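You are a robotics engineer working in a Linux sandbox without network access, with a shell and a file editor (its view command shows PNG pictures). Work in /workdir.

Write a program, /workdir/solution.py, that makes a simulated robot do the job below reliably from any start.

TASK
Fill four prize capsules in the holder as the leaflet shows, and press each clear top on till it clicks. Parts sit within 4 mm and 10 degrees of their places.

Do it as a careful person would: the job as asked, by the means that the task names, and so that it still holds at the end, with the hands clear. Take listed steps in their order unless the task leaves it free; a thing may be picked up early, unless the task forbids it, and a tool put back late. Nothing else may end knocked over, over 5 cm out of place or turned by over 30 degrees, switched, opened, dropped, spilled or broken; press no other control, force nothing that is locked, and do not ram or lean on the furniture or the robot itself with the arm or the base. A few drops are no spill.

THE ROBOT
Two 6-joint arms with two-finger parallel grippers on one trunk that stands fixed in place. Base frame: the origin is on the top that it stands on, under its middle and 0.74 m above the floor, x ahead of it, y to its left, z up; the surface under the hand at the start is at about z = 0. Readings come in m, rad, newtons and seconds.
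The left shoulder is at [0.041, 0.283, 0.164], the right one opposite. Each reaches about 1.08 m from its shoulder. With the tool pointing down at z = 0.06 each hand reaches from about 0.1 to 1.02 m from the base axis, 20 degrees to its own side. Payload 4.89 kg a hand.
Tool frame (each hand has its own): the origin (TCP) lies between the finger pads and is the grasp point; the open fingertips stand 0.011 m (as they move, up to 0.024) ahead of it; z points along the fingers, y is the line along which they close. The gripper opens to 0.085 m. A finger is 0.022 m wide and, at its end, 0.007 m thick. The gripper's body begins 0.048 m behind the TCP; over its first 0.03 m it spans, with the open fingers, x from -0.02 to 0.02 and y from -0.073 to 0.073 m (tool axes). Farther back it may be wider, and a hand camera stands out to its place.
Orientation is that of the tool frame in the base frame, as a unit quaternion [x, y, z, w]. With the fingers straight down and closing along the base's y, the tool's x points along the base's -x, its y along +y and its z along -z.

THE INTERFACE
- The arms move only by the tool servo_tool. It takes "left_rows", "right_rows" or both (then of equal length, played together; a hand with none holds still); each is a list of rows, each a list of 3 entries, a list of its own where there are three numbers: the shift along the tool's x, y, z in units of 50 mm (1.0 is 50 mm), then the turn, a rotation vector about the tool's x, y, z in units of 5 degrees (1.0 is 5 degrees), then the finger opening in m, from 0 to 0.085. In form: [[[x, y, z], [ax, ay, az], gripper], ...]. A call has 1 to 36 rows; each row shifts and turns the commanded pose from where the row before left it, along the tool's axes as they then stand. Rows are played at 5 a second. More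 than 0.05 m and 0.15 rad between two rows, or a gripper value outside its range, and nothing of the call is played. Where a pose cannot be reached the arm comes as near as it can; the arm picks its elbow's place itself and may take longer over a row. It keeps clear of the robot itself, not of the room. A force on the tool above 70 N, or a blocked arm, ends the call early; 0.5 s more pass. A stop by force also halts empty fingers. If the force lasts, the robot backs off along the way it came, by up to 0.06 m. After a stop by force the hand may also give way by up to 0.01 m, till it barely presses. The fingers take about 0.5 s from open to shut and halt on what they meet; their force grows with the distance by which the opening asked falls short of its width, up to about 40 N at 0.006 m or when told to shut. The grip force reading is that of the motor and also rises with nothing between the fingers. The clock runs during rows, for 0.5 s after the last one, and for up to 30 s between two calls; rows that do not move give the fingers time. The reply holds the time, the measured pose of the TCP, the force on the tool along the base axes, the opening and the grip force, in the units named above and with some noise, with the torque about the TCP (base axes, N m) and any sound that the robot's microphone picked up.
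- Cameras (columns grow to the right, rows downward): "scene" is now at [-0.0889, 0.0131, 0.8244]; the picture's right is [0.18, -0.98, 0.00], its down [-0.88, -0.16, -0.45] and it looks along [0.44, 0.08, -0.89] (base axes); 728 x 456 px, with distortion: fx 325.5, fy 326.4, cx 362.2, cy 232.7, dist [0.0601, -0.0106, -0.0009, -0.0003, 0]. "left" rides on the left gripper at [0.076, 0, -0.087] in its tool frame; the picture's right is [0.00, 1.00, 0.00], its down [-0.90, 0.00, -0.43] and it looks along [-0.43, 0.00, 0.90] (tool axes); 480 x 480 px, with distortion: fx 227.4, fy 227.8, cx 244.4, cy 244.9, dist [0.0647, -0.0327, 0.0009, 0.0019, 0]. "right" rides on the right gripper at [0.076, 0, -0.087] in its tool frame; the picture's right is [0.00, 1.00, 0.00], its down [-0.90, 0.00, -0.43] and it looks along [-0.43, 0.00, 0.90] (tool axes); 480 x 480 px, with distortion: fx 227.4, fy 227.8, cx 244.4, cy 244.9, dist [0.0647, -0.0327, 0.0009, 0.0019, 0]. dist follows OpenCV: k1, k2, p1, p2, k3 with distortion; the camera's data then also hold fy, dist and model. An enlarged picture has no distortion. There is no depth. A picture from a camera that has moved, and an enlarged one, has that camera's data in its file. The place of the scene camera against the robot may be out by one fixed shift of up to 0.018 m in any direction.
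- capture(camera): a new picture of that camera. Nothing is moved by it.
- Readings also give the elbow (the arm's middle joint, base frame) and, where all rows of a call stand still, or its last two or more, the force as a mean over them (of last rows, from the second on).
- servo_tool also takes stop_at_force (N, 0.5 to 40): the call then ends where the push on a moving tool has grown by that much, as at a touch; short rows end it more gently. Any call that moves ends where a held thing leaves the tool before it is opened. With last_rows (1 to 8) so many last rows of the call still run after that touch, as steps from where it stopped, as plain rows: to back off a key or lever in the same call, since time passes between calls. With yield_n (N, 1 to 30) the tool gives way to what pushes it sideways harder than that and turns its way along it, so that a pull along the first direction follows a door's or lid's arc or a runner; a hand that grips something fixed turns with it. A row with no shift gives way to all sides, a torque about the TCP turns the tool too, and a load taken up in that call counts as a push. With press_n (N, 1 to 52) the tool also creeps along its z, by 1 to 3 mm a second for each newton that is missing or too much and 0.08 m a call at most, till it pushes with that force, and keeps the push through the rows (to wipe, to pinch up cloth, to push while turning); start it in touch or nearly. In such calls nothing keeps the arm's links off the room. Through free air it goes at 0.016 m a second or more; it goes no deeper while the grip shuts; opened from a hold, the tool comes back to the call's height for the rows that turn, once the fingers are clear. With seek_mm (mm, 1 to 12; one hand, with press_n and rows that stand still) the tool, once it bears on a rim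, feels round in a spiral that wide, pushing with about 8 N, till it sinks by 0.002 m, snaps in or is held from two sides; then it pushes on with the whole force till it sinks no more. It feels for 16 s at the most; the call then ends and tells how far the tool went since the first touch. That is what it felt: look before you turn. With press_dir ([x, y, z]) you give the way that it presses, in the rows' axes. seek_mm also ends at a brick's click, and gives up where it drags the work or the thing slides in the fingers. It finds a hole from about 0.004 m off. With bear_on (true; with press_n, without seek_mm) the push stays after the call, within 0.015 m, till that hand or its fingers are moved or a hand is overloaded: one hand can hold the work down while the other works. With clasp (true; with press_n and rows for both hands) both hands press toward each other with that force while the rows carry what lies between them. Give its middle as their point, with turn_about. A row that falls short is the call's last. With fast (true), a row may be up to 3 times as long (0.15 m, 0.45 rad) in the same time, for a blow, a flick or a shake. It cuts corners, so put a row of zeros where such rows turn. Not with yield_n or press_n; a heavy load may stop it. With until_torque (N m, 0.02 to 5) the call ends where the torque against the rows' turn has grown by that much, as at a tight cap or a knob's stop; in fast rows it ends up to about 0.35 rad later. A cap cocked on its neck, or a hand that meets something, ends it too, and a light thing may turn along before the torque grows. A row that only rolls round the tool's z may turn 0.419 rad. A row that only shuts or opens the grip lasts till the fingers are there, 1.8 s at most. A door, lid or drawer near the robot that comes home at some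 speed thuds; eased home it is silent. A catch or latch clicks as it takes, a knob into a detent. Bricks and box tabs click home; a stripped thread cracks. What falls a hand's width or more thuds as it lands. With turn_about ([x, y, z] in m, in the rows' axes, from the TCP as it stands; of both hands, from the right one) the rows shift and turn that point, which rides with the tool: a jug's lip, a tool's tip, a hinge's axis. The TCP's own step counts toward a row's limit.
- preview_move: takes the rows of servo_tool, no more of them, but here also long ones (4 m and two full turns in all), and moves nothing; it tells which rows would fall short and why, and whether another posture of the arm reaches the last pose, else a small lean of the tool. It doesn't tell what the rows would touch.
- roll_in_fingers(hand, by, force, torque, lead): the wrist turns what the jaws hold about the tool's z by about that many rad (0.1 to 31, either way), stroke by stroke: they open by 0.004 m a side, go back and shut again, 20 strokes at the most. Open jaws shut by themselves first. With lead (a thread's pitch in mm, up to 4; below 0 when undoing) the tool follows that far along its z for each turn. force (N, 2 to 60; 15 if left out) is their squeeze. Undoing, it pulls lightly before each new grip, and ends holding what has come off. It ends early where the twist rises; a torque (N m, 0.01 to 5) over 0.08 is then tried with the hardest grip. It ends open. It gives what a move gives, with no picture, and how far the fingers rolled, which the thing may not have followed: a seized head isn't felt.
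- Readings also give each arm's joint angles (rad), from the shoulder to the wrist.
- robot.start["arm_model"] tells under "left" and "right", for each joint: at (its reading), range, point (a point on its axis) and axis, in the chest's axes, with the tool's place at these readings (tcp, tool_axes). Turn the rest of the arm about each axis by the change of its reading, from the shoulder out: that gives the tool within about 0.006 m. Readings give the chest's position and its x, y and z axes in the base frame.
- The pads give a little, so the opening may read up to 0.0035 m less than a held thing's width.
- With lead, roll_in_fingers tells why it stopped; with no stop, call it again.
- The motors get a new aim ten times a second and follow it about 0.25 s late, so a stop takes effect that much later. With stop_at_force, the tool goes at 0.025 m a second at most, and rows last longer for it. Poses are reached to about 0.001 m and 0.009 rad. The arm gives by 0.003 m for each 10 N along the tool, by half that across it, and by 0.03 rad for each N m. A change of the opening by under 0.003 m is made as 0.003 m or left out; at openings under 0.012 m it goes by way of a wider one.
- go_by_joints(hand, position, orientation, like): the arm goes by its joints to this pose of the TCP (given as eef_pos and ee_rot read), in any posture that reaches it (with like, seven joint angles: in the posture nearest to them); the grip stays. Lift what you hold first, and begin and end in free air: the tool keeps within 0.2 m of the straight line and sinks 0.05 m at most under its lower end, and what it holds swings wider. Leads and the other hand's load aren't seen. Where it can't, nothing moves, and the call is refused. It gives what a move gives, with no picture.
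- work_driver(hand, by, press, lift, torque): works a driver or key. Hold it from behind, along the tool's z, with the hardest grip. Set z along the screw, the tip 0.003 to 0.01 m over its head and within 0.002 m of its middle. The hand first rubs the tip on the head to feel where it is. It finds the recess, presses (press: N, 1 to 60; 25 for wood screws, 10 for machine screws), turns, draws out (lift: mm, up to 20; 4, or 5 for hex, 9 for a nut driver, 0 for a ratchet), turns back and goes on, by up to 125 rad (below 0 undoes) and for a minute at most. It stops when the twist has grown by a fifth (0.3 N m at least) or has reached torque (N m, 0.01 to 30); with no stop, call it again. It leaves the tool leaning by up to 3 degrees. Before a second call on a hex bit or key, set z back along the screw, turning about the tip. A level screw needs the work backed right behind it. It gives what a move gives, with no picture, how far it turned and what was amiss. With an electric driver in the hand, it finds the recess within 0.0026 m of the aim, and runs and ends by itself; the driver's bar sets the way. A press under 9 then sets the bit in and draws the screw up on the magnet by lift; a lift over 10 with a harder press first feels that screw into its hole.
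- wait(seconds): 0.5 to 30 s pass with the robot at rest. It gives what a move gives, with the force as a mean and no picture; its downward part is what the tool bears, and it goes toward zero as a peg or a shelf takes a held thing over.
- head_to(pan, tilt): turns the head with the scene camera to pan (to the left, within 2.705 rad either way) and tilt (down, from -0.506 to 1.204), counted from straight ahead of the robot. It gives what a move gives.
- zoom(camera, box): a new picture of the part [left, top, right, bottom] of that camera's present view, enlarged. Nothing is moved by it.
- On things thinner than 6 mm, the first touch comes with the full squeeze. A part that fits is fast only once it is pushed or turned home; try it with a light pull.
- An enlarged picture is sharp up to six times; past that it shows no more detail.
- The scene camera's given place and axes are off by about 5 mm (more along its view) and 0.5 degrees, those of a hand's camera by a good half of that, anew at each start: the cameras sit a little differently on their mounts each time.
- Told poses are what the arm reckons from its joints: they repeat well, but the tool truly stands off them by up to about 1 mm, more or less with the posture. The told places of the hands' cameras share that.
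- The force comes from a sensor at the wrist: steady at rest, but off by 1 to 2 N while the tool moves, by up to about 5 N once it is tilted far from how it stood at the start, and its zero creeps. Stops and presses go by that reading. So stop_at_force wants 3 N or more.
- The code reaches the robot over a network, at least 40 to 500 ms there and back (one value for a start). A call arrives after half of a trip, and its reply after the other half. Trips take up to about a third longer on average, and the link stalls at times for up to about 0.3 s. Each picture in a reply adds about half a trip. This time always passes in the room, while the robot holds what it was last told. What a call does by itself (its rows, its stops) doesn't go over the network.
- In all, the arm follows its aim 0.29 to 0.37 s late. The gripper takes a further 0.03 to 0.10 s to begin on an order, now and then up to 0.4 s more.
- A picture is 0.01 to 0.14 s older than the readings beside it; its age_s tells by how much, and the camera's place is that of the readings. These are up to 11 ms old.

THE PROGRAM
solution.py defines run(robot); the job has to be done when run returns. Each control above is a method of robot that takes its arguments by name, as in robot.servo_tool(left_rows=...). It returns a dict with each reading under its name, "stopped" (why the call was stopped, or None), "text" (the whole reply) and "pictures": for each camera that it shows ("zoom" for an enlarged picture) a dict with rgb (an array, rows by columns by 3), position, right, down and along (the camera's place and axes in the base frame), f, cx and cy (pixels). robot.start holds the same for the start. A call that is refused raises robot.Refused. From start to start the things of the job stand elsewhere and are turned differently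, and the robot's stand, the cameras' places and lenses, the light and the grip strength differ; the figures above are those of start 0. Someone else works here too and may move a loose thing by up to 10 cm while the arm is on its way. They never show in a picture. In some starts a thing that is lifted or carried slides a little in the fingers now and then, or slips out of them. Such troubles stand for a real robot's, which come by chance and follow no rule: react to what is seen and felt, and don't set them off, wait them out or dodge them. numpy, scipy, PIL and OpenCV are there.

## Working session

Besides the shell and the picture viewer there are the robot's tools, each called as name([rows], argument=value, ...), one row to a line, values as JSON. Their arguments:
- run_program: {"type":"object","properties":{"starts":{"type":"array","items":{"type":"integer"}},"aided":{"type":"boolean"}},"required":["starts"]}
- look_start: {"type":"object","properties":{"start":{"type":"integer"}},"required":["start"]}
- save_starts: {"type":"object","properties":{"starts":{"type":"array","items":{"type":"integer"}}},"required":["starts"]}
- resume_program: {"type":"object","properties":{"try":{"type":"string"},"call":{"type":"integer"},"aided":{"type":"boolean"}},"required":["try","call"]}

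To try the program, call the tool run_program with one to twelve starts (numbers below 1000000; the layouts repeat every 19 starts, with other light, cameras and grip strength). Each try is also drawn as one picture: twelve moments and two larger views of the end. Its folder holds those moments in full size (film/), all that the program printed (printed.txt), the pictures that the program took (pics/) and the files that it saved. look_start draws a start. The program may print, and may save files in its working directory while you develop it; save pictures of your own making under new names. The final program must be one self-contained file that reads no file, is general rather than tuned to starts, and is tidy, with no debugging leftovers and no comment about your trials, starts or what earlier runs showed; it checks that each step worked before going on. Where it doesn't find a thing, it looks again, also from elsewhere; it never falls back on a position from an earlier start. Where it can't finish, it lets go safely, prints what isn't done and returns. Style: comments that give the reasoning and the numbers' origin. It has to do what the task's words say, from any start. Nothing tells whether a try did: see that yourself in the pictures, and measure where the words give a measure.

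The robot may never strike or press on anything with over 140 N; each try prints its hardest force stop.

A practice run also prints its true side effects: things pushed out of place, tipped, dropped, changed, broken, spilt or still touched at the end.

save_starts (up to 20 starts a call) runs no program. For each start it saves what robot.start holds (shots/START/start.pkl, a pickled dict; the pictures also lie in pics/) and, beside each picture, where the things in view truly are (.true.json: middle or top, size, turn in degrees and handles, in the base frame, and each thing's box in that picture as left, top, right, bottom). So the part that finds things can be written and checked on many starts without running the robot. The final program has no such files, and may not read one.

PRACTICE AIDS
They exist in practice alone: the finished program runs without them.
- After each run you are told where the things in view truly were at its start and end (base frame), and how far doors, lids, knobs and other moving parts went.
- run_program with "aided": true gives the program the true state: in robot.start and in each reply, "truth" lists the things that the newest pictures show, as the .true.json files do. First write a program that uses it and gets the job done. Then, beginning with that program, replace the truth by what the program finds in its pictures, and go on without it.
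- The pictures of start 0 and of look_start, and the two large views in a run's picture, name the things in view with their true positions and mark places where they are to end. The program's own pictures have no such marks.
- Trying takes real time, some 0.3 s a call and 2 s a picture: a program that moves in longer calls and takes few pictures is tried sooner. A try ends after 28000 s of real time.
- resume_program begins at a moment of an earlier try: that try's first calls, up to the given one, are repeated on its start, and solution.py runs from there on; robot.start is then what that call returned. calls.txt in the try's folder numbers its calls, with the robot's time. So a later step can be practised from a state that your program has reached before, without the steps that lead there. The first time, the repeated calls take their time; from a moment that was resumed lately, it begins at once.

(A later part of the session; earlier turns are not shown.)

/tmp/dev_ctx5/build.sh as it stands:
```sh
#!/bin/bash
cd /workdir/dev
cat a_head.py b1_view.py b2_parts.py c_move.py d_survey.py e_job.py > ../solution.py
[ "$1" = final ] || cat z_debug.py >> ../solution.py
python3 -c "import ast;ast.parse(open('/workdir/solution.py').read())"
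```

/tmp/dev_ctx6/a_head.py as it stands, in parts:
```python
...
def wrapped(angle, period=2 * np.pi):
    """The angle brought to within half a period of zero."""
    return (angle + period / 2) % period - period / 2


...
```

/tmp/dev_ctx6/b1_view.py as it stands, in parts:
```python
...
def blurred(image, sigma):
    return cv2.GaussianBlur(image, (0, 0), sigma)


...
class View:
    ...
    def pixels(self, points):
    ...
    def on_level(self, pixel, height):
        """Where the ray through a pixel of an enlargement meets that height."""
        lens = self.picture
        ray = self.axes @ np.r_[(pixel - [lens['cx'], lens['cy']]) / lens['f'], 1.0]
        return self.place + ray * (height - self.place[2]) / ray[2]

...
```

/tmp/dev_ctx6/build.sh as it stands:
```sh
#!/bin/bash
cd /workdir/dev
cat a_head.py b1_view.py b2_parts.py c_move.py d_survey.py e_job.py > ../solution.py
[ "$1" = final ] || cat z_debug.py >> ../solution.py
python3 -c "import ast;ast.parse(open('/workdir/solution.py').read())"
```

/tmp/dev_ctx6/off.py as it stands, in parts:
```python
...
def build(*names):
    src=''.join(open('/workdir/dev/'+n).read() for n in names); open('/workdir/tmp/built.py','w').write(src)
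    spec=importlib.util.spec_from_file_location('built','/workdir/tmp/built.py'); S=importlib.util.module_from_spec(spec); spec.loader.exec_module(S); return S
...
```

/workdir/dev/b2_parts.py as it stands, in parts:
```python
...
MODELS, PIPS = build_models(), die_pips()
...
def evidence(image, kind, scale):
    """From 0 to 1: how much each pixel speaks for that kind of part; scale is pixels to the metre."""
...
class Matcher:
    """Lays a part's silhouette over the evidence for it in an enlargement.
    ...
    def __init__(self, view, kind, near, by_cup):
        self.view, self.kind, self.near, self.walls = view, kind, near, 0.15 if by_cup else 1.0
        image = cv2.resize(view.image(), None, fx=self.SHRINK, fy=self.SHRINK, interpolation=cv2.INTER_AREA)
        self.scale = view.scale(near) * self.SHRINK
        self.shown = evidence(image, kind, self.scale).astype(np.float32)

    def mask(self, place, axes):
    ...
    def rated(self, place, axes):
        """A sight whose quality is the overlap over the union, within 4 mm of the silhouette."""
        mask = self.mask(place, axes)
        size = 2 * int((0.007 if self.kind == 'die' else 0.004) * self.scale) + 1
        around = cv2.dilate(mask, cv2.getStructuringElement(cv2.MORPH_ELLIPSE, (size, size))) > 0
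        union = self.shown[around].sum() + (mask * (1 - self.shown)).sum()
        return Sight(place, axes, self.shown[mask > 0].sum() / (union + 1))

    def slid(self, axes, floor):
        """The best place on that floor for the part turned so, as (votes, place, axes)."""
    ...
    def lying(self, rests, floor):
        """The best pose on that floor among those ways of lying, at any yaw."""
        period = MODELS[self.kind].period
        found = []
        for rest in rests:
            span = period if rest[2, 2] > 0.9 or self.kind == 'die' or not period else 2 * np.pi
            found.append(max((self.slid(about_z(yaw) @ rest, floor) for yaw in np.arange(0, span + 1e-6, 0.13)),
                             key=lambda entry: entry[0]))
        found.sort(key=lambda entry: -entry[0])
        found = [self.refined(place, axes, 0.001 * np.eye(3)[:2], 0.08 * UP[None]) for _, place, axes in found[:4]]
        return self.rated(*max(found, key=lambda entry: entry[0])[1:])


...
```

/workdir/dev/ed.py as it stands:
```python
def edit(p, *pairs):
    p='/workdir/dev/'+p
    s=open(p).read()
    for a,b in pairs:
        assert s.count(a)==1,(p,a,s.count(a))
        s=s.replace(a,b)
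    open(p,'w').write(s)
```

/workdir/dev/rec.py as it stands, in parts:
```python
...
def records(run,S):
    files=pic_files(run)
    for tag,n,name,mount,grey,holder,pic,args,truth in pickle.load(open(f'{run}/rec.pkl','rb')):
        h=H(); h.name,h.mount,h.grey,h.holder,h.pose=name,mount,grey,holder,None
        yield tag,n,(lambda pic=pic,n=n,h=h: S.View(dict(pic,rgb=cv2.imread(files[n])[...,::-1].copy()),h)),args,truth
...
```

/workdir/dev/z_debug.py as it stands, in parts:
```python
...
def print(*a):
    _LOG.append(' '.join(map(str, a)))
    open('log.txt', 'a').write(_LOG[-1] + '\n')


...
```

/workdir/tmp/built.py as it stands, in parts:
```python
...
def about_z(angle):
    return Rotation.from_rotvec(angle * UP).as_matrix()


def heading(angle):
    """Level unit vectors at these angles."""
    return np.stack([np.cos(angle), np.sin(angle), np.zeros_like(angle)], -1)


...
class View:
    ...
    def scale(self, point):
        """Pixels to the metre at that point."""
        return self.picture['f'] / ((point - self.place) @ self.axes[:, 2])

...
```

```bash
cd /workdir; cat dev/z_debug.py; cat dev/x_tumble.py; cat tmp/s1.py; cat tmp/ov.py; cat tmp/t14.py; cat dev/resume.py
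```

```text
# ================================================================== DEV ONLY
import pickle as _pickle, time as _time, traceback as _tb
_LAST = {}
_REC = []
_run = run


def _things():
    t = _LAST.get('truth')
    return [] if t is None else (t['things'] if isinstance(t, dict) else t)


def _true(kind, place):
    name = 'cup' if kind in RINGS else 'dice' if kind == 'die' else kind
    c = [a for a in _things() if name in a['name']]
    return min(c, key=lambda a: length(np.array(a['centre']) - place)) if c else None


def _diff(kind, place, axes):
    t = _true(kind, place)
    if t is None:
        return 'no truth'
    c = np.array(t['centre']); c[2] = np.mean(t['foot_top_z'])
    s = ''
    if kind in PRIZES:
        y = np.radians(t['yaw'] + 90)
        if kind in ('star', 'flower') and t['tilt'] < 20:
            c = c - 0.0011 * heading(np.array(y))
        s = f' yaw {np.degrees(wrapped(yaw_of(axes) - y)):.0f}'
    return f'err {np.round((place - c) * 1e3, 1).tolist()}{s} tilt {np.degrees(np.arccos(np.clip(axes[2, 2], -1, 1))):.0f}/{t["tilt"]}'


_LOG = []


def print(*a):
    _LOG.append(' '.join(map(str, a)))
    open('log.txt', 'a').write(_LOG[-1] + '\n')


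def _say(*a):
    print(f'[{_LAST.get("n", 0)} {_LAST.get("time_s", 0):.0f}s]', *a)


def _keep(tag, view, *args):
    pic = {k: v for k, v in view.picture.items() if k != 'rgb'}
    _REC.append((tag, _LAST['n'], view.hand.name, view.hand.mount, view.hand.grey, view.hand.holder, pic, args, _things()))


def _wrap(name, after):
    old = globals()[name]

    def new(*a, **k):
        r = old(*a, **k)
        after(r, *a)
        return r
    globals()[name] = new


def _m(r, view, kind, near, floor, looks=None):
    _keep('lie', view, kind, near, floor); _say(' lie', kind, view.hand.name[0], np.round(r.place, 3).tolist(), f'q {r.quality:.2f}', _diff(kind, r.place, r.axes))


def _h(r, view, kind, place, axes, tool):
    _keep('held', view, kind, place, axes, tool); _say(' held', kind, f'q {r.quality:.2f} moved', np.round((r.place - place) @ tool * 1e3, 1).tolist(), _diff(kind, r.place, r.axes), '| exp', _diff(kind, place, axes), f'gap {view.hand.gap:.4f} {view.hand.squeeze}')


_wrap('measure', _m); _wrap('measure_held', _h)
_wrap('fit_holder', lambda r, v, h: _say('cal', v[0].hand.name, len(v), np.round(r[0], 4).tolist(), np.round(r[1] * 1e3, 1).tolist(), round(r[2], 2)))


def _method(cls, name, after=None, before=None):
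    old = getattr(cls, name)

    def new(self, *a, **k):
        if before:
            before(self, *a)
        r = old(self, *a, **k)
        if after:
            after(self, r, *a)
        return r
    setattr(cls, name, new)


def _c(self, r, view, colour):
    _keep('cup', view, colour); m = ring_middle(self.hand.holder, colour) + CUP_HEIGHT / 2 * UP
    _say(' cup', colour, r, _diff(colour, m + np.r_[self.cups.get(colour, (0, 0)), 0], np.eye(3)))


def _v(r, view, cup):
    points = cup + turned_body((0.016, CUP_HEIGHT / 2), (0.018, CUP_HEIGHT / 2))
    _say(' veil', r, np.percentile(saturation(sampled(view.image(), view.pixels(points)[None])), [10, 50, 90]).round(2))


_wrap('veiled', _v)
_method(Job, 'cup_stands', _c)
_method(Job, 'pick', before=lambda s, t, g, w: _say('pick', t.kind, s.hand.name, np.round(g, 3).tolist()))
_method(Job, 'put', lambda s, r, p: _say(' put short', round(r * 1e3, 1), np.round((s.hand.place - p[:3]) * 1e3, 1).tolist(), np.round(p, 3).tolist()))
_method(Job, 'set_aside', before=lambda s, p: _say(' aside', round(p, 2)))
_method(Job, 'topple', before=lambda s, p, w: _say('TOPPLE', p.kind, np.round(w, 2).tolist()))
_method(Job, 'nudge', before=lambda s, m, o, t: _say(' nudge', np.round(o * 1e3, 1).tolist(), round(np.degrees(t))))
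_method(Job, 'recover', before=lambda s: _say('RECOVER', np.round(s.hand.pose, 3).tolist(), _LAST.get('stop')))
_method(Table, 'note', lambda s, r, v: _say('note', len(v), ' '.join(f'{t.kind}({t.place[0]:.2f},{t.place[1]:.2f}){t.score:.1f}' for t in s.loose)))


CHAOS = {}
_JOB = []
_method(Job, '__init__', lambda s, r, robot: _JOB.append(s))
_method(Job, 'rummage', before=lambda s, k: _say('rummage', k))
_RNG = []


def _chaos(robot, k):
    """Lets the load fall somewhere on its way, to practise the recovery."""
    hand = _JOB[0].hand
    key = hand.name + '_rows'
    if hand.load is None or len(k) > 1 or key not in k or not _LAST.get('travel'):
        return None
    rng, kind = _RNG[0], hand.load.kind
    group = 'cup' if kind in RINGS else 'top' if kind == 'top' else 'prize'
    if rng.random() > CHAOS.get(group, 0) or _LAST.get(('slips', group), 0) >= CHAOS.get('most', 3):
        return None
    rows = k[key]
    if len(rows) < 5:
        return None
    _LAST['slips', group] = _LAST.get(('slips', group), 0) + 1
    n = max(0, len(rows) - 4 - int(rng.random() ** 1.5 * CHAOS.get('rows', 7)))
    rows = rows[:n] + [[a, b, hand.gap + 0.006] for a, b, g in rows[n:n + 2]]
    robot.servo_tool(**{key: rows})
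    r = robot.servo_tool(**{key: [[[0, 0, 0], [0, 0, 0], hand.opening]] * 3})
    _LAST['n'] += 1
    r['stopped'] = 'chaos'
    _say('CHAOS', kind, np.round(np.array(r[hand.name + '_eef_pos'][:2]) - hand.holder[:2], 3))
    return r


_travel = Hand.travel


def _travel_on(self, *a, **k):
    _LAST['travel'] = True
    try:
        return _travel(self, *a, **k)
    finally:
        _LAST['travel'] = False


Hand.travel = _travel_on


def _verdict(robot):
    t = robot.capture(camera='scene').get('truth')
    if t is None or _JOB[0].table.holder is None:
        return
    things = t['things'] if isinstance(t, dict) else t
    h = _JOB[0].table.holder
    h = np.array([0.24 + 0.05 * round((h[0] - 0.24) / 0.05), 0.05 * round(h[1] / 0.05), 0])
    out, bad = [], []
    for kind, colour in PRIZES.items():
        m = ring_middle(h, colour)
        for name, z in ((kind.replace('die', 'dice'), 0.02), ('cup', 0.022), ('top', 0.044)):
            c = [a for a in things if name in a['name'] and length(np.array(a['centre'][:2]) - m[:2]) < 0.02]
            if not c:
                out.append(f'{colour}:{name}?')
                continue
            a = c[0]
            d = length(np.array(a['centre']) - [m[0] + 0.0011 * (name in ('star', 'flower')), m[1], z]) * 1e3
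            y = 0 if name in ('cup', 'top') else wrapped(a['yaw'] + 90, 360)
            if name not in ('cup', 'top'):
                out.append(f'{name[0]} {d:.1f} {y:.0f}')
            if d > 3.2 or abs(y) > 7 or a['tilt'] > 5:
                bad.append(f'BAD {colour} {name} {d:.1f} yaw {y:.0f} tilt {a["tilt"]}')
    print('[0 0s] VERDICT', ', '.join(out + bad))


_STATES = {}
RESUME = []


def _snapshot(job):
    t = job.table
    flat = lambda thing: (thing.kind, thing.place.tolist(), thing.score, thing.axes.tolist(), thing.keyed)
    if job.hand.load is None and _LAST.get('servo'):
        _STATES[_LAST['servo']] = dict(
            loose=[flat(a) for a in t.loose], placed={k: flat(a) for k, a in t.placed.items()}, built=dict(t.built),
            cups={k: v.tolist() for k, v in job.cups.items()}, holder=t.holder.tolist(), leaflet=t.leaflet.tolist(),
            active=job.hand.name, n=_LAST['servo'],
            hands={h.name: dict(opening=h.opening, **{k: getattr(h, k).tolist() for k in ('holder', 'mount', 'grey', 'pose', 'aim')}) for h in t.hands},
            lens={h.name: {k: np.array(v).tolist() for k, v in job.robot.start['pictures'][h.name].items() if k != 'rgb'} for h in t.hands})


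def _restore(job):
    s, t = RESUME[0], job.table

    def thing(kind, place, score, axes, keyed):
        a = Thing(kind, np.array(place), score); a.axes, a.keyed = np.array(axes), keyed
        return a
    t.loose, t.placed = [thing(*a) for a in s['loose']], {k: thing(*a) for k, a in s['placed'].items()}
    t.built, job.cups = s['built'], {k: np.array(v) for k, v in s['cups'].items()}
    t.holder, t.leaflet = np.array(s['holder']), np.array(s['leaflet'])
    for h in t.hands:
        for k, v in s['hands'][h.name].items():
            setattr(h, k, v if k == 'opening' else np.array(v))
        h.take(job.robot.start)
        if h.name == s['active']:
            job.hand = h
    job.robot.start = dict(job.robot.start, pictures={k: dict(v, rgb=np.zeros((480, 480, 3), np.uint8)) for k, v in s['lens'].items()})
    _LAST['n'] = s['n']


_method(Job, 'undone', before=_snapshot)
_prepare = Job.prepare
Job.prepare = lambda job: _restore(job) if RESUME else _prepare(job)


class _Robot:
    def __init__(self, robot):
        self._r, self.start, self.Refused = robot, robot.start, robot.Refused

    def __getattr__(self, name):
        def call(**k):
            r = (name == 'servo_tool' and _chaos(self._r, k)) or getattr(self._r, name)(**k)
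            _LAST['n'] = _LAST.get('n', 0) + 1
            if name in ('zoom', 'capture'):
                _LAST['truth'] = r.get('truth')
            _LAST['time_s'] = r.get('time_s', _LAST.get('time_s', 0))
            if name == 'servo_tool':
                _LAST['servo'] = _LAST['n']
                _LAST['stop'] = (r['stopped'] or '')[:90]
                side = 'left' if 'left_rows' in k else 'right'
                if k.get('press_n', 0) > 6 or k.get('stop_at_force') == 15 or (r['stopped'] and 'stop_at_force' not in k):
                    _say('  servo', {a: b for a, b in k.items() if 'rows' not in a}, _LAST['stop'], r[side + '_eef_pos'], r[side + '_force'])
            for line in r['text'].splitlines():
                if line.startswith('heard') or 'fall short' in line or 'out of reach' in line:
                    _say('  TEXT', line[:150])
            return r
        return call


def run(robot):
    _RNG.append(np.random.default_rng(CHAOS.get('seed', 0) + int(1e5 * abs(robot.start['left_eef_pos'][0]))))
    try:
        _run(_Robot(robot))
    except Exception:
        print(_tb.format_exc()[-1500:])
    _say('end')
    _verdict(robot)
    _pickle.dump(_REC, open('rec.pkl', 'wb'))
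    _pickle.dump(_STATES, open('states.pkl', 'wb'))

# ---- experiment: prizes are let go too high, and the tops are left out
_hang = Job.hanging
Job.hanging = lambda s, h, k, c, y, l: raised(_hang(s, h, k, c, y, l), 0.014)
_und = Job.undone
Job.undone = lambda s: [a for a in _und(s) if 'top' not in a[2]]
# summary of a batch: troubles, first look after each drop, end truth
import sys,glob,re
for run in sorted(glob.glob(f'/workdir/runs/{sys.argv[1]}_*'),key=lambda r:int(r.split('start')[1])):
    L=open(run+'/log.txt').read().splitlines()
    out=[];last=None;short=None
    for i,l in enumerate(L):
        m=re.match(r'\[(\d+) \d+s\] pick (\w+)',l)
        if m: last=m.group(2); seen=0
        m=re.match(r'.* put short (\S+)',l)
        if m: short=m.group(1)
        m=re.match(r'\[(\d+) \d+s\]  lie (heart|star|flower|die) . \[.*?, .*?, (.*?)\] q (\S+) .*tilt (\S+)',l)
        if m and float(m.group(3))>0.017 and m.group(2)==last:
            if not seen: out.append([m.group(2)[0]+m.group(1),'s'+str(short),'q'+m.group(4)[1:],'' if m.group(5)=='0/0' else m.group(5),0])
            seen=1
        if 'nudge' in l and out: out[-1][-1]+=1
    print('==',run.split('/')[-1],next(l for l in L[::-1] if l.endswith('] end')),' | '.join(' '.join(map(str,o)) for o in out))
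    for i,l in enumerate(L):
        if not l.startswith('[') and not l.startswith('All') or 'VERDICT' in l or 'CHAOS' in l or 'limit' in l and 'servo' in l:
            n=next((x.split()[0][1:] for x in L[i::-1] if x.startswith('[')),'')
            print('  ',n,l[:150])
# ov.py cols run:n,n ... : picture with the fitted silhouette and the evidence
import sys; sys.path.insert(0,'/workdir/dev')
from off import *; import rec
S=build('a_head.py','b1_view.py','b2_parts.py')
out=[]
for a in sys.argv[2:]:
    run,ns=a.split(':'); ns=set(map(int,ns.split(',')))
    for tag,n,view,args,truth in rec.records('/workdir/runs/'+run,S):
        if n not in ns or tag=='cup': continue
        v=view(); kind=args[0]; r=(S.measure if tag=='lie' else S.measure_held)(v,*args)
        im=np.clip(np.sqrt(v.image().clip(0))*255,0,255).astype(np.uint8)[...,::-1].copy()
        m=S.painted(v,kind,r.place,r.axes,1.0,0.15)
        ev=(S.evidence(v.image(),kind,v.scale(r.place)).clip(0,1)*255).astype(np.uint8); ev=cv2.cvtColor(ev,cv2.COLOR_GRAY2BGR)
        for th,c in ((0,(0,255,255)),(0.6,(0,255,0))):
            for I in (im,ev): cv2.drawContours(I,cv2.findContours((m>th).astype(np.uint8),cv2.RETR_LIST,cv2.CHAIN_APPROX_NONE)[0],-1,c,1)
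        t=np.vstack([cv2.resize(im,(300,300),interpolation=cv2.INTER_AREA),cv2.resize(ev,(300,300),interpolation=cv2.INTER_AREA)])
        cv2.putText(t,f'{n} q{r.quality:.2f} z{r.axes[2,2]:.1f}',(3,14),0,0.5,(0,0,255),1); out.append(t)
c=int(sys.argv[1]); out+=[out[0]*0]*(-len(out)%c)
cv2.imwrite('/workdir/tmp/a.png',np.vstack([np.hstack(out[i:i+c]) for i in range(0,len(out),c)]))
import sys; sys.path.insert(0,'/workdir/dev')
from off import *; import rec
S=build('a_head.py','b1_view.py','b2_parts.py')
out=[]
for tag,n,view,args,truth in rec.records('/workdir/runs/033_start0',S):
    if n not in (202,474) or tag!='lie': continue
    v=view(); kind,near,floor=args; M=S.Matcher(v,kind,near,True)
    print([ (a['centre'],a['yaw'],a['tilt']) for a in truth if 'heart' in a['name']], M.shown.sum())
    for rest in S.MODELS[kind].tumbled:
        r=[M.slid(S.about_z(y)@rest,floor) for y in np.arange(0,6.28,0.13)]
        vs=np.array([x[0] for x in r]); pk=[i for i in range(len(r)) if vs[i]>=vs[i-1] and vs[i]>=vs[(i+1)%len(r)]]
        print(np.round(rest[2],2),[(int(vs[i]),np.round(r[i][1][:2]*1e3).tolist(),int(np.degrees(np.arctan2(r[i][2][1,2],r[i][2][0,2])))) for i in pk])
        for i in sorted(pk,key=lambda i:-vs[i])[:4]:
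            im=np.clip(np.sqrt(v.image().clip(0))*255,0,255).astype(np.uint8)[...,::-1].copy()
            m=S.painted(v,kind,r[i][1],r[i][2],1.0,0.15)
            for th,c in ((0,(0,255,255)),(0.6,(0,255,0))):
                cv2.drawContours(im,cv2.findContours((m>th).astype(np.uint8),cv2.RETR_LIST,cv2.CHAIN_APPROX_NONE)[0],-1,c,1)
            h=im.shape[0]; t=cv2.resize(im[h//4:h*3//4,h//4:h*3//4],(240,240)); cv2.putText(t,f'{int(vs[i])}',(3,14),0,0.5,(0,255,0),1); out.append(t)
c=8; out+=[out[0]*0]*(-len(out)%c)
cv2.imwrite('/workdir/tmp/a.png',np.vstack([np.hstack(out[i:i+c]) for i in range(0,len(out),c)]))
"""resume.py RUN [CALL]: lists the saved states, or appends one to solution.py"""
import sys,pickle
S=pickle.load(open(f'/workdir/runs/{sys.argv[1]}/states.pkl','rb'))
if len(sys.argv)<3:
    print(' '.join(f"{n}:{len(s['placed'])}" for n,s in S.items()))
else:
    open('/workdir/solution.py','a').write('\nRESUME.append('+repr(S[int(sys.argv[2])]).replace('np.float64','').replace('np.True_','True').replace('np.False_','False').replace('np.float32','')+')\n')
```

```bash
cd /workdir; dev/build.sh; grep -n "lie heart" runs/033_start0/log.txt | cut -c1-140 | head -40; cat dev/rec.py dev/off.py; grep -n "lie heart" runs/031_start4/log.txt | cut -c1-140 | head -12;  grep -c "lie heart" runs/032_*/log.txt
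```

```text
1:[163 238s]  lie heart r [0.204, -0.042, 0.019] q 0.65 err [0.1, 0.1, 0.1] yaw 91 tilt 90/90
4:[173 248s]  lie heart r [0.203, -0.042, 0.019] q 0.65 err [-0.5, 0.4, 0.1] yaw 99 tilt 90/90
7:[183 259s]  lie heart r [0.203, -0.042, 0.019] q 0.65 err [-0.2, 0.3, 0.1] yaw 92 tilt 90/90
10:[193 270s]  lie heart r [0.201, -0.041, 0.019] q 0.65 err [0.2, 0.7, 0.1] yaw 92 tilt 90/90
14:[202 284s]  lie heart r [0.201, -0.038, 0.019] q 0.76 err [-0.4, 4.3, 0.1] yaw -173 tilt 90/90
17:[212 295s]  lie heart r [0.201, -0.04, 0.019] q 0.76 err [0.8, 4.3, 0.1] yaw -173 tilt 90/90
20:[222 306s]  lie heart r [0.2, -0.043, 0.019] q 0.75 err [0.3, 5.1, 0.1] yaw -173 tilt 90/90
24:[231 320s]  lie heart r [0.2, -0.046, 0.019] q 0.66 err [-0.1, 0.5, 0.1] yaw 90 tilt 90/90
28:[240 334s]  lie heart r [0.201, -0.039, 0.019] q 0.75 err [0.4, 4.6, 0.1] yaw -176 tilt 90/90
31:[250 344s]  lie heart r [0.2, -0.043, 0.019] q 0.75 err [-0.6, 5.0, 0.1] yaw -175 tilt 90/90
38:[262 361s]  lie heart r [0.201, -0.048, 0.019] q 0.67 err [-0.1, 0.3, 0.1] yaw 87 tilt 90/90
41:[272 372s]  lie heart r [0.201, -0.046, 0.019] q 0.65 err [1.2, -0.0, 0.1] yaw 93 tilt 90/90
44:[282 383s]  lie heart r [0.2, -0.044, 0.019] q 0.66 err [0.3, 0.1, 0.1] yaw 89 tilt 90/90
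47:[292 394s]  lie heart r [0.202, -0.041, 0.019] q 0.64 err [0.6, 0.3, 0.1] yaw 96 tilt 90/90
51:[301 408s]  lie heart r [0.205, -0.035, 0.019] q 0.72 err [0.7, 4.9, 0.1] yaw -177 tilt 90/90
54:[311 419s]  lie heart r [0.204, -0.037, 0.019] q 0.74 err [0.9, 5.0, 0.1] yaw -179 tilt 90/90
57:[321 429s]  lie heart r [0.202, -0.04, 0.019] q 0.75 err [0.4, 5.3, 0.1] yaw -174 tilt 90/90
60:[331 440s]  lie heart r [0.201, -0.043, 0.019] q 0.74 err [0.1, 4.5, 0.1] yaw -174 tilt 90/90
64:[340 454s]  lie heart r [0.201, -0.046, 0.019] q 0.67 err [-0.1, 0.6, 0.1] yaw 90 tilt 90/90
67:[350 465s]  lie heart r [0.202, -0.043, 0.019] q 0.66 err [-0.1, 0.7, 0.1] yaw 94 tilt 90/90
75:[390 513s]  lie heart l [0.207, -0.038, 0.016] q 0.63 err [4.6, 5.0, -3.5] yaw -165 tilt 0/90
78:[432 567s]  lie heart r [0.198, -0.038, 0.015] q 0.55 err [-3.7, 5.2, -3.5] yaw 5 tilt 0/90
79:[435 569s]  lie heart r [0.319, -0.123, 0.016] q 0.00 err [117.1, -80.2, -3.5] yaw 32 tilt 0/90
80:[438 571s]  lie heart r [0.176, 0.037, 0.015] q 0.11 err [-25.6, 80.3, -3.5] yaw -58 tilt 0/90
81:[441 573s]  lie heart r [0.203, 0.048, 0.016] q 0.00 err [1.2, 90.9, -3.5] yaw 39 tilt 0/90
82:[444 575s]  lie heart r [0.198, -0.042, 0.019] q 0.74 err [-3.7, 1.2, 0.1] yaw 13 tilt 90/90
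85:[454 586s]  lie heart r [0.199, -0.043, 0.019] q 0.75 err [-4.3, 1.5, 0.1] yaw 12 tilt 90/90
88:[464 597s]  lie heart r [0.199, -0.043, 0.019] q 0.75 err [-4.4, 1.9, 0.1] yaw 14 tilt 90/90
91:[474 608s]  lie heart r [0.199, -0.043, 0.019] q 0.75 err [-4.5, 1.9, 0.1] yaw 13 tilt 90/90
95:[483 621s]  lie heart r [0.202, -0.044, 0.019] q 0.66 err [0.6, 0.4, 0.1] yaw 90 tilt 90/90
98:[493 632s]  lie heart r [0.199, -0.044, 0.019] q 0.65 err [0.9, 0.2, 0.1] yaw 90 tilt 90/90
101:[503 642s]  lie heart r [0.196, -0.043, 0.019] q 0.61 err [0.0, -0.3, 0.1] yaw 89 tilt 90/90
105:[512 657s]  lie heart r [0.194, -0.045, 0.019] q 0.78 err [0.6, 0.4, 0.1] yaw 88 tilt 90/90
109:[521 669s]  lie heart r [0.198, -0.043, 0.019] q 0.90 err [0.2, 1.0, -0.0] yaw -3 tilt 0/0
112:[531 681s]  lie heart r [0.197, -0.041, 0.019] q 0.91 err [-0.5, 1.4, -0.0] yaw -2 tilt 0/0
"""Helpers to replay the pictures of a run offline."""
import sys,os,glob,re,pickle,numpy as np,cv2
sys.path.insert(0,'/workdir/dev')
def pic_files(run):
    calls=[l.split() for l in open(f'{run}/calls.txt') if l[0].isdigit()]
    ns=[int(c[0]) for c in calls if c[-1]=='zoom']
    fs=glob.glob(f'{run}/pics/*zoom*.png')
    def key(f):
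        b=os.path.basename(f); m=re.findall(r'\d+',b); return (int(m[0]),len(b),b)
    fs.sort(key=key)
    ns=ns[len(ns)-len(fs):]
    return dict(zip(ns,fs))
class H: pass
def records(run,S):
    files=pic_files(run)
    for tag,n,name,mount,grey,holder,pic,args,truth in pickle.load(open(f'{run}/rec.pkl','rb')):
        h=H(); h.name,h.mount,h.grey,h.holder,h.pose=name,mount,grey,holder,None
        yield tag,n,(lambda pic=pic,n=n,h=h: S.View(dict(pic,rgb=cv2.imread(files[n])[...,::-1].copy()),h)),args,truth
if __name__=='__main__':
    # rec.py out cols size run:n,n,n run:n,...
    fs=[]
    for a in sys.argv[4:]:
        r,ns=a.split(':'); f=pic_files(glob.glob(f'/workdir/runs/{r}')[0]); fs+=[f[int(n)] for n in ns.split(',')]
    os.system(f'python3 /workdir/tmp/sheet.py {" ".join(sys.argv[1:4])} {" ".join(fs)}')
import sys,os,glob,json,pickle,time,importlib.util,numpy as np,cv2
sys.path.insert(0,'/workdir/dev')
from tools import load,grid
np.set_printoptions(suppress=True,linewidth=200,precision=4)
def build(*names):
    src=''.join(open('/workdir/dev/'+n).read() for n in names); open('/workdir/tmp/built.py','w').write(src)
    spec=importlib.util.spec_from_file_location('built','/workdir/tmp/built.py'); S=importlib.util.module_from_spec(spec); spec.loader.exec_module(S); return S
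class FakeHand:
    def __init__(s,side): s.side=side; s.pose=None; s.mount=np.zeros(6); s.grey=np.full(3,180.)
def survey(S,run):
    V=[]
    for side,n in ((1,'left'),(-1,'right')):
        h=FakeHand(side); vs=[S.View(load(f),h) for f in sorted(glob.glob(f'{run}/pics/*_{n}.png'))[1:5]]
        h.grey=np.median(np.concatenate([v.rgb[:270].reshape(-1,3) for v in vs]),0); V+=vs
    return V
39:[177 260s]  lie heart r [0.045, -0.156, 0.008] q 0.00 err [-66.3, 80.3, 0.0] yaw -28 tilt 0/0
43:[183 267s]  lie heart r [0.112, -0.237, 0.008] q 0.98 err [1.2, -1.2, 0.0] yaw 1 tilt 0/0
48:[199 294s]  lie heart r [0.3, -0.138, 0.008] q 0.97 err [0.6, 0.4, 0.0] yaw 0 tilt 0/0
53:[216 317s]  lie heart r [0.248, 0.063, 0.019] q 0.54 err [-1.6, 3.3, -3.4] yaw -67 tilt 90/90
58:[222 322s]  lie heart r [0.249, 0.063, 0.019] q 0.52 err [-1.4, 2.7, -3.4] yaw -70 tilt 90/90
63:[228 327s]  lie heart r [0.249, 0.062, 0.019] q 0.49 err [-1.3, 2.4, -3.0] yaw -28 tilt 0/90
66:[236 335s]  lie heart r [0.248, 0.063, 0.019] q 0.55 err [-1.6, 3.0, -3.4] yaw -69 tilt 90/90
71:[242 340s]  lie heart r [0.248, 0.063, 0.019] q 0.54 err [-1.6, 3.0, -3.4] yaw -72 tilt 90/90
76:[248 345s]  lie heart r [0.249, 0.063, 0.019] q 0.55 err [-1.1, 3.0, -3.4] yaw -72 tilt 90/90
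81:[254 350s]  lie heart r [0.247, 0.061, 0.019] q 0.53 err [-3.0, 0.9, -3.4] yaw -8 tilt 90/90
86:[260 355s]  lie heart r [0.248, 0.063, 0.019] q 0.55 err [-1.6, 3.1, -3.4] yaw -70 tilt 90/90
91:[266 360s]  lie heart r [0.248, 0.063, 0.019] q 0.54 err [-1.6, 3.0, -3.4] yaw -71 tilt 90/90
runs/032_start0/log.txt:21
runs/032_start13/log.txt:3
```

```bash
cd /workdir; python3 tmp/ov.py 6 033_start0:163,202,301,474 031_start4:216,254
```

```text
(no output)
```

View /workdir/tmp/a.png

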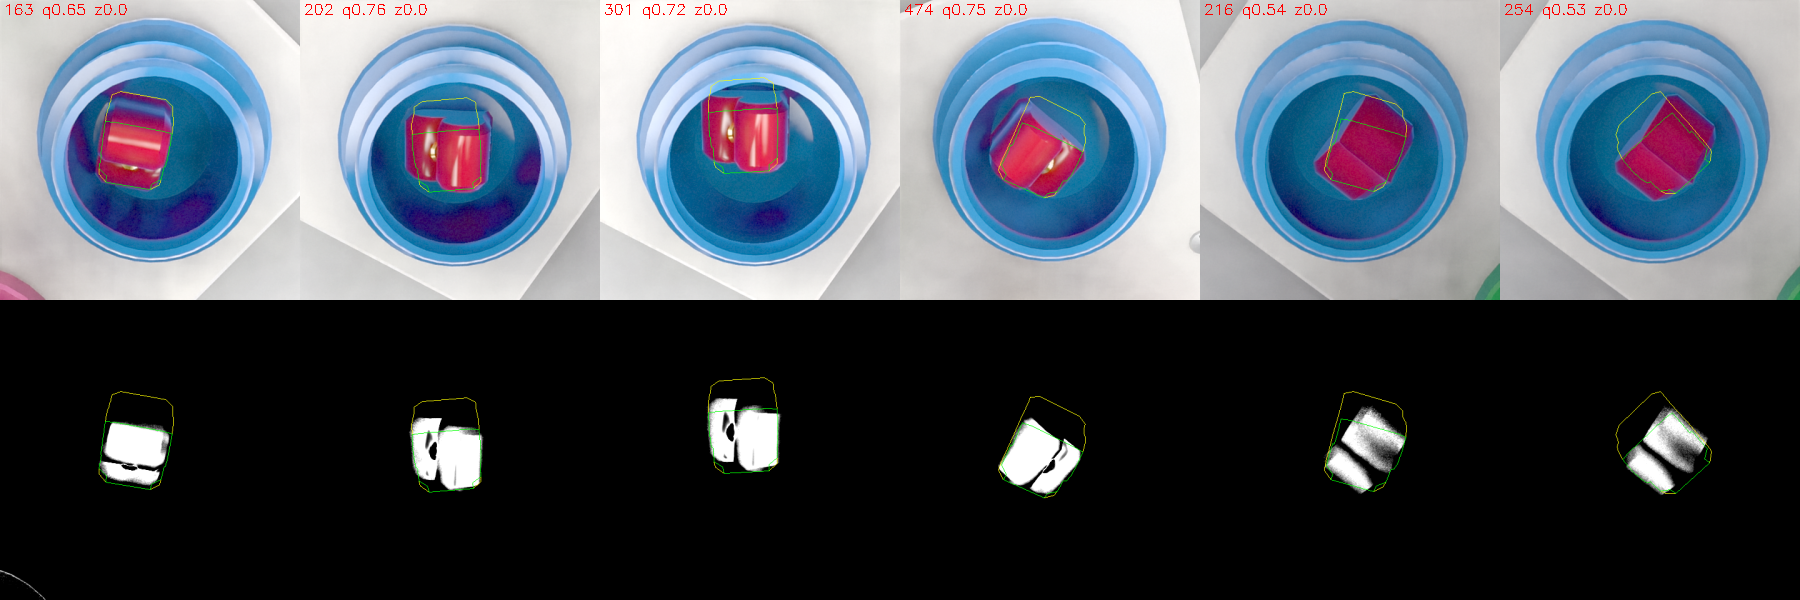

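```bash
cd /workdir; cat > tmp/t15.py <<'E'
import sys; sys.path.insert(0,'/workdir/dev')
from off import *; import rec
S=build('a_head.py','b1_view.py','b2_parts.py')
def grain(M):
    v=M.view
    image=cv2.resize(v.image(),None,fx=.5,fy=.5,interpolation=cv2.INTER_AREA)
    def disc(r): 
        n=2*int(r*M.scale)+1; return cv2.getStructuringElement(cv2.MORPH_ELLIPSE,(n,n))
    inner=cv2.erode(cv2.dilate(M.shown,disc(.002)),disc(.0035))
    down,right=np.gradient(S.blurred(np.sqrt(image.mean(2)),1.0))
    t=(inner*(right+1j*down)**2).sum(); a=np.angle(-t)/2
    coh=abs(t)/((inner*(right**2+down**2)).sum()+1e-9)
    p=v.pixels(M.near); way=v.on_level(p+[np.cos(a),np.sin(a)],M.near[2])-M.near
    return np.arctan2(way[1],way[0]),coh
for run in sorted(glob.glob('/workdir/runs/0*')):
    if not os.path.exists(run+'/rec.pkl'): continue
    o=[]
    try:
      for tag,n,view,args,truth in rec.records(run,S):
        if tag!='lie' or args[0] not in ('heart','star','flower'): continue
        kind,near,floor=args
        t=[a for a in truth if kind in a['name']]
        if not t or abs(t[0]['tilt']-90)>15 or np.hypot(*(np.array(t[0]['centre'])-near)[:2])>0.012: continue
        M=S.Matcher(view(),kind,near,floor>S.PLATE_TOP); g,c=grain(M)
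        o.append(f"{kind[0]}{'c' if floor>.009 else ''}{n}:{S.wrapped(np.degrees(g)-t[0]['yaw'],180):.0f}({c:.1f})")
    except Exception as e: o.append(repr(e)[:40])
    if o: print(run[-12:],' '.join(o[:40]))
E
python3 tmp/t15.py
```

```text
/016_start24 ValueError('not enough values to unpack 
/016_start26 ValueError('not enough values to unpack 
/019_start23 s294:-5(0.5) s297:-21(0.2) s300:3(0.5) s303:-18(0.2) s320:16(0.6)
s/019_start8 hc248:68(0.2) hc256:66(0.3) hc264:67(0.2) hc272:62(0.2) hc280:57(0.2) hc288:61(0.2) hc296:61(0.2) hc304:60(0.2) hc312:62(0.3) hc320:59(0.2) hc332:63(0.3) hc340:57(0.2) hc348:50(0.2) hc356:58(0.2) hc364:56(0.3) hc372:62(0.3) hc380:55(0.3) hc388:46(0.3) hc396:50(0.3) hc404:52(0.2) hc416:56(0.2) hc424:57(0.3) hc432:48(0.3) hc440:59(0.2) hc448:60(0.3) hc456:50(0.2) hc464:46(0.2) hc472:53(0.2) hc480:46(0.2) hc488:49(0.2) hc500:41(0.2) hc508:52(0.2) hc516:57(0.2) hc524:48(0.3) hc532:55(0.3) hc540:47(0.2) hc548:49(0.3) hc556:44(0.2) hc564:45(0.2) hc572:40(0.2)
s/020_start0 h115:-88(0.2) h118:-88(0.7) h188:-62(0.2) h204:-69(0.3) h207:86(0.7) h260:-85(0.2) h276:-68(0.3) h279:86(0.7) h282:-69(0.3)
/020_start23 h124:-49(0.2) h127:-84(0.5) h286:-83(0.5) s496:-73(0.1) s502:14(0.6) s505:-80(0.2) s570:1(0.6) s573:82(0.1) s625:-89(0.9) s628:-30(0.3) s646:9(0.6) s682:-11(0.2) s698:11(0.6) f872:30(0.1) f888:11(0.2)
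/020_start26 h95:-88(0.6) h98:-79(0.4) h153:-2(0.2) h187:90(0.7) h221:70(0.3) h224:-67(0.4) h227:75(0.6) h230:-67(0.3) h233:76(0.6) h236:-67(0.3) h270:-79(0.2) h286:70(0.2) h289:-77(0.4) s545:25(0.2) s561:20(0.3) s575:1(0.5) s578:-22(0.3) s680:-22(0.3) f762:-82(0.4) f765:-88(0.2) f768:73(0.2) f873:67(0.2) f889:-67(0.2) f892:-39(0.1) f908:-68(0.2)
s/020_start8 h132:71(0.5) h239:-78(0.3) h242:-88(0.6) h245:75(0.3) h261:-79(0.4) h309:71(0.3) s507:-74(0.3) s510:20(0.4) s624:4(0.5) s679:-16(0.4) s682:21(0.4) s685:-11(0.4) f789:83(0.5) f926:-51(0.2) f929:84(0.3) f945:70(0.3)
/021_start10 fc253:-90(0.4)
/021_start11 f307:-57(0.1) f310:24(0.3)
/021_start12 hc178:74(0.4) sc224:84(0.5) fc253:85(0.5)
s/021_start3 hc178:-90(0.8) fc277:-89(0.4)
s/021_start6 sc248:81(0.2)
s/021_start7 h265:-88(0.8) h268:1(0.4) h271:31(0.1) h284:-87(0.8) h287:77(0.2)
s/022_start0 h103:48(0.2) h106:-86(0.6) h135:76(0.4) h138:-65(0.3) h141:86(0.7) h144:-65(0.3) h259:90(0.7) h262:-66(0.2) h291:89(0.7) h294:85(0.7)
/022_start23 h155:-88(0.7) h158:-87(0.7) h219:52(0.3) h222:55(0.3) h225:-72(0.3) h228:86(0.7) h257:-81(0.5) h260:-78(0.4) h263:-71(0.4) h266:-76(0.4) h295:-90(0.6) s495:88(0.6) s498:5(0.3) s514:10(0.5) s517:-76(0.2) s520:10(0.6) s523:-72(0.2) s526:11(0.6) f605:-87(0.5) f608:-87(0.4) f611:12(0.2)
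s/023_start0 h127:83(0.5) h130:89(0.7) h133:-63(0.2) h320:-14(0.1) h323:5(0.3) h402:-5(0.4) h405:65(0.1) h421:66(0.2) h424:-67(0.3) h469:89(0.6) h472:-70(0.3) h475:63(0.2) h478:-90(0.7) h579:-90(0.6) s611:72(0.1) s614:4(0.3) s675:33(0.3) s678:-16(0.4) f830:-89(0.7) f833:86(0.4) f836:-16(0.1) f852:16(0.4)
/023_start12 h129:86(0.6) h132:85(0.7) h159:89(0.6) h162:80(0.2) h165:-65(0.3) h168:80(0.2) h254:85(0.7) h257:-67(0.3) h260:83(0.7) h263:-67(0.3) h574:41(0.2) f725:80(0.7) f729:-87(0.3) f745:-10(0.4) f749:-85(0.2)
/023_start23 h247:-12(0.3) h251:-72(0.2) h254:88(0.7) h452:-31(0.3) h455:86(0.6) s690:83(0.6) f773:89(0.7) f779:-18(0.2) f795:-86(0.4) f856:89(0.7)
s/023_start3 h145:-86(0.5) h148:-1(0.1) f1699:74(0.7) f1702:-8(0.2) f1722:72(0.2)
/024_start12 h559:80(0.7) h562:85(0.6)
/024_start23 h141:89(0.6) h144:-88(0.7) h147:-87(0.2) h150:-87(0.7) h153:89(0.2) h156:-87(0.7) h435:-82(0.6) h438:-71(0.2)
/028_start17 h191:-85(0.5) h194:-79(0.2) h210:-90(0.3) h226:-78(0.5) h229:63(0.2) h232:-82(0.5) h250:-79(0.1) h262:87(0.7) h265:6(0.5)
/028_start18 s249:-75(0.0) s252:-1(0.1) s268:85(0.2)
s/031_start4 hc216:-89(0.8) hc222:-88(0.9) hc228:-89(0.9) hc236:-88(0.8) hc242:-89(0.9) hc248:-88(0.9) hc254:-88(0.9) hc260:-89(0.9) hc266:-89(0.8) hc272:-88(0.9) hc278:-89(0.9) hc284:-89(0.9) hc290:-88(0.9) hc296:-88(0.9) hc302:-89(0.9) hc308:-89(0.8) hc314:-88(0.9) hc320:-89(0.9)
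s/032_start0 hc163:-88(0.7) hc193:-81(0.5) hc221:-84(0.6) hc249:-79(0.5) hc277:-84(0.6) hc305:-80(0.5) hc335:-80(0.5) hc365:-80(0.5) hc393:-80(0.5) hc421:-82(0.5) hc449:-80(0.5) hc477:-80(0.5) hc507:-80(0.5) hc535:-85(0.6) hc563:-81(0.5) hc593:-81(0.5) hc621:-81(0.5) hc651:-82(0.5) hc679:-83(0.6)
s/033_start0 hc163:-89(0.8) hc173:-88(0.8) hc183:-89(0.7) hc193:-89(0.7) hc202:90(0.7) hc212:88(0.7) hc222:87(0.6) hc231:-90(0.8) hc240:90(0.7) hc250:86(0.6) hc262:-89(0.7) hc272:-89(0.7) hc282:-90(0.8) hc292:-89(0.7) hc301:-89(0.7) hc311:-90(0.7) hc321:88(0.7) hc331:86(0.6) hc340:-90(0.8) hc350:-89(0.7) h390:89(0.6) h432:86(0.6) hc444:-87(0.6) hc454:-88(0.6) hc464:-88(0.6) hc474:-88(0.5) hc483:-88(0.7) hc493:-88(0.7) hc503:89(0.8) hc512:-87(0.6)
```

```bash
cd /workdir/dev; python3 - <<'E'
from ed import edit
edit('b2_parts.py',
("""        image = cv2.resize(view.image(), None, fx=self.SHRINK, fy=self.SHRINK, interpolation=cv2.INTER_AREA)
        self.scale = view.scale(near) * self.SHRINK
        self.shown = evidence(image, kind, self.scale).astype(np.float32)
""","""        self.image = cv2.resize(view.image(), None, fx=self.SHRINK, fy=self.SHRINK, interpolation=cv2.INTER_AREA)
        self.scale = view.scale(near) * self.SHRINK
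        self.shown = evidence(self.image, kind, self.scale).astype(np.float32)

    def disc(self, radius):
        return cv2.getStructuringElement(cv2.MORPH_ELLIPSE, (2 * int(radius * self.scale) + 1,) * 2)

    def grain(self):
        \"\"\"The direction of the streaks and creases on a prize.  If it stands on edge, they run from face to face.\"\"\"
        within = cv2.erode(cv2.dilate(self.shown, self.disc(0.002)), self.disc(0.0035))
        down, right = np.gradient(blurred(np.sqrt(self.image.mean(2)), 1.0))
        angle = np.angle(-(within * (right + 1j * down) ** 2).sum()) / 2
        way = self.view.on_level(self.view.pixels(self.near) + heading(angle)[:2], self.near[2]) - self.near
        return np.arctan2(way[1], way[0])
"""),
("""        size = 2 * int((0.007 if self.kind == 'die' else 0.004) * self.scale) + 1
        around = cv2.dilate(mask, cv2.getStructuringElement(cv2.MORPH_ELLIPSE, (size, size))) > 0
""","""        around = cv2.dilate(mask, self.disc(0.007 if self.kind == 'die' else 0.004)) > 0
"""),
("""        period = MODELS[self.kind].period
        found = []
        for rest in rests:
            span = period if rest[2, 2] > 0.9 or self.kind == 'die' or not period else 2 * np.pi
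            found.append(max((self.slid(about_z(yaw) @ rest, floor) for yaw in np.arange(0, span + 1e-6, 0.13)),
                             key=lambda entry: entry[0]))
""","""        found = []
        for rest in rests:
            on_its_edge = self.kind != 'die' and abs(rest[2, 2]) < 0.5
            yaws = np.arange(0, 2 * np.pi if on_its_edge else MODELS[self.kind].period + 1e-6, 0.13)
            if on_its_edge and self.walls < 1:      # without its walls, the silhouette is nearly square
                yaws = self.grain() - np.arctan2(rest[1, 2], rest[0, 2]) + np.array([0, np.pi])
            found.append(max((self.slid(about_z(yaw) @ rest, floor) for yaw in yaws), key=lambda entry: entry[0]))
"""))
E
cd /workdir; python3 tmp/ov.py 8 033_start0:163,202,474 031_start4:216 019_start8:248 021_start12:178,224,253; cat tmp/r1.py
```

```text
# replay prize fits of runs: r1.py tag maxcount runs...
import sys; sys.path.insert(0,'/workdir/dev')
from off import *; import rec
S=build('a_head.py','b1_view.py','b2_parts.py')
def diff(kind,r,truth):
    name='cup' if kind in S.RINGS else 'dice' if kind=='die' else kind
    c=[a for a in truth if name in a['name']]
    if not c: return 'no truth'
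    t=min(c,key=lambda a:np.linalg.norm(np.array(a['centre'])-r.place)); c=np.array(t['centre']); c[2]=np.mean(t['foot_top_z']); y=np.radians(t['yaw']+90)
    if kind in('star','flower') and t['tilt']<20: c=c-0.0011*S.heading(np.array(y))
    return f"err {np.round((r.place-c)*1e3,1).tolist()} yaw {np.degrees(S.wrapped(S.yaw_of(r.axes)-y,S.MODELS[kind].period or 1e-9)):.0f} tilt {np.degrees(np.arccos(np.clip(r.axes[2,2],-1,1))):.0f}/{t['tilt']}"
for run in sys.argv[3:]:
    k=0
    for tag,n,view,args,truth in rec.records(run,S):
        if tag=='cup' or args[0] not in S.PRIZES: continue
        t=tag if tag=='held' or args[2]<0.005 else 'in'
        if t!=sys.argv[1]: continue
        t0=time.time(); r=(S.measure if tag=='lie' else S.measure_held)(view(),*args)
        print(n,t,args[0],f'q {r.quality:.2f}',diff(args[0],r,truth),f'{time.time()-t0:.1f}s'); k+=1
        if k>=int(sys.argv[2]): break
```

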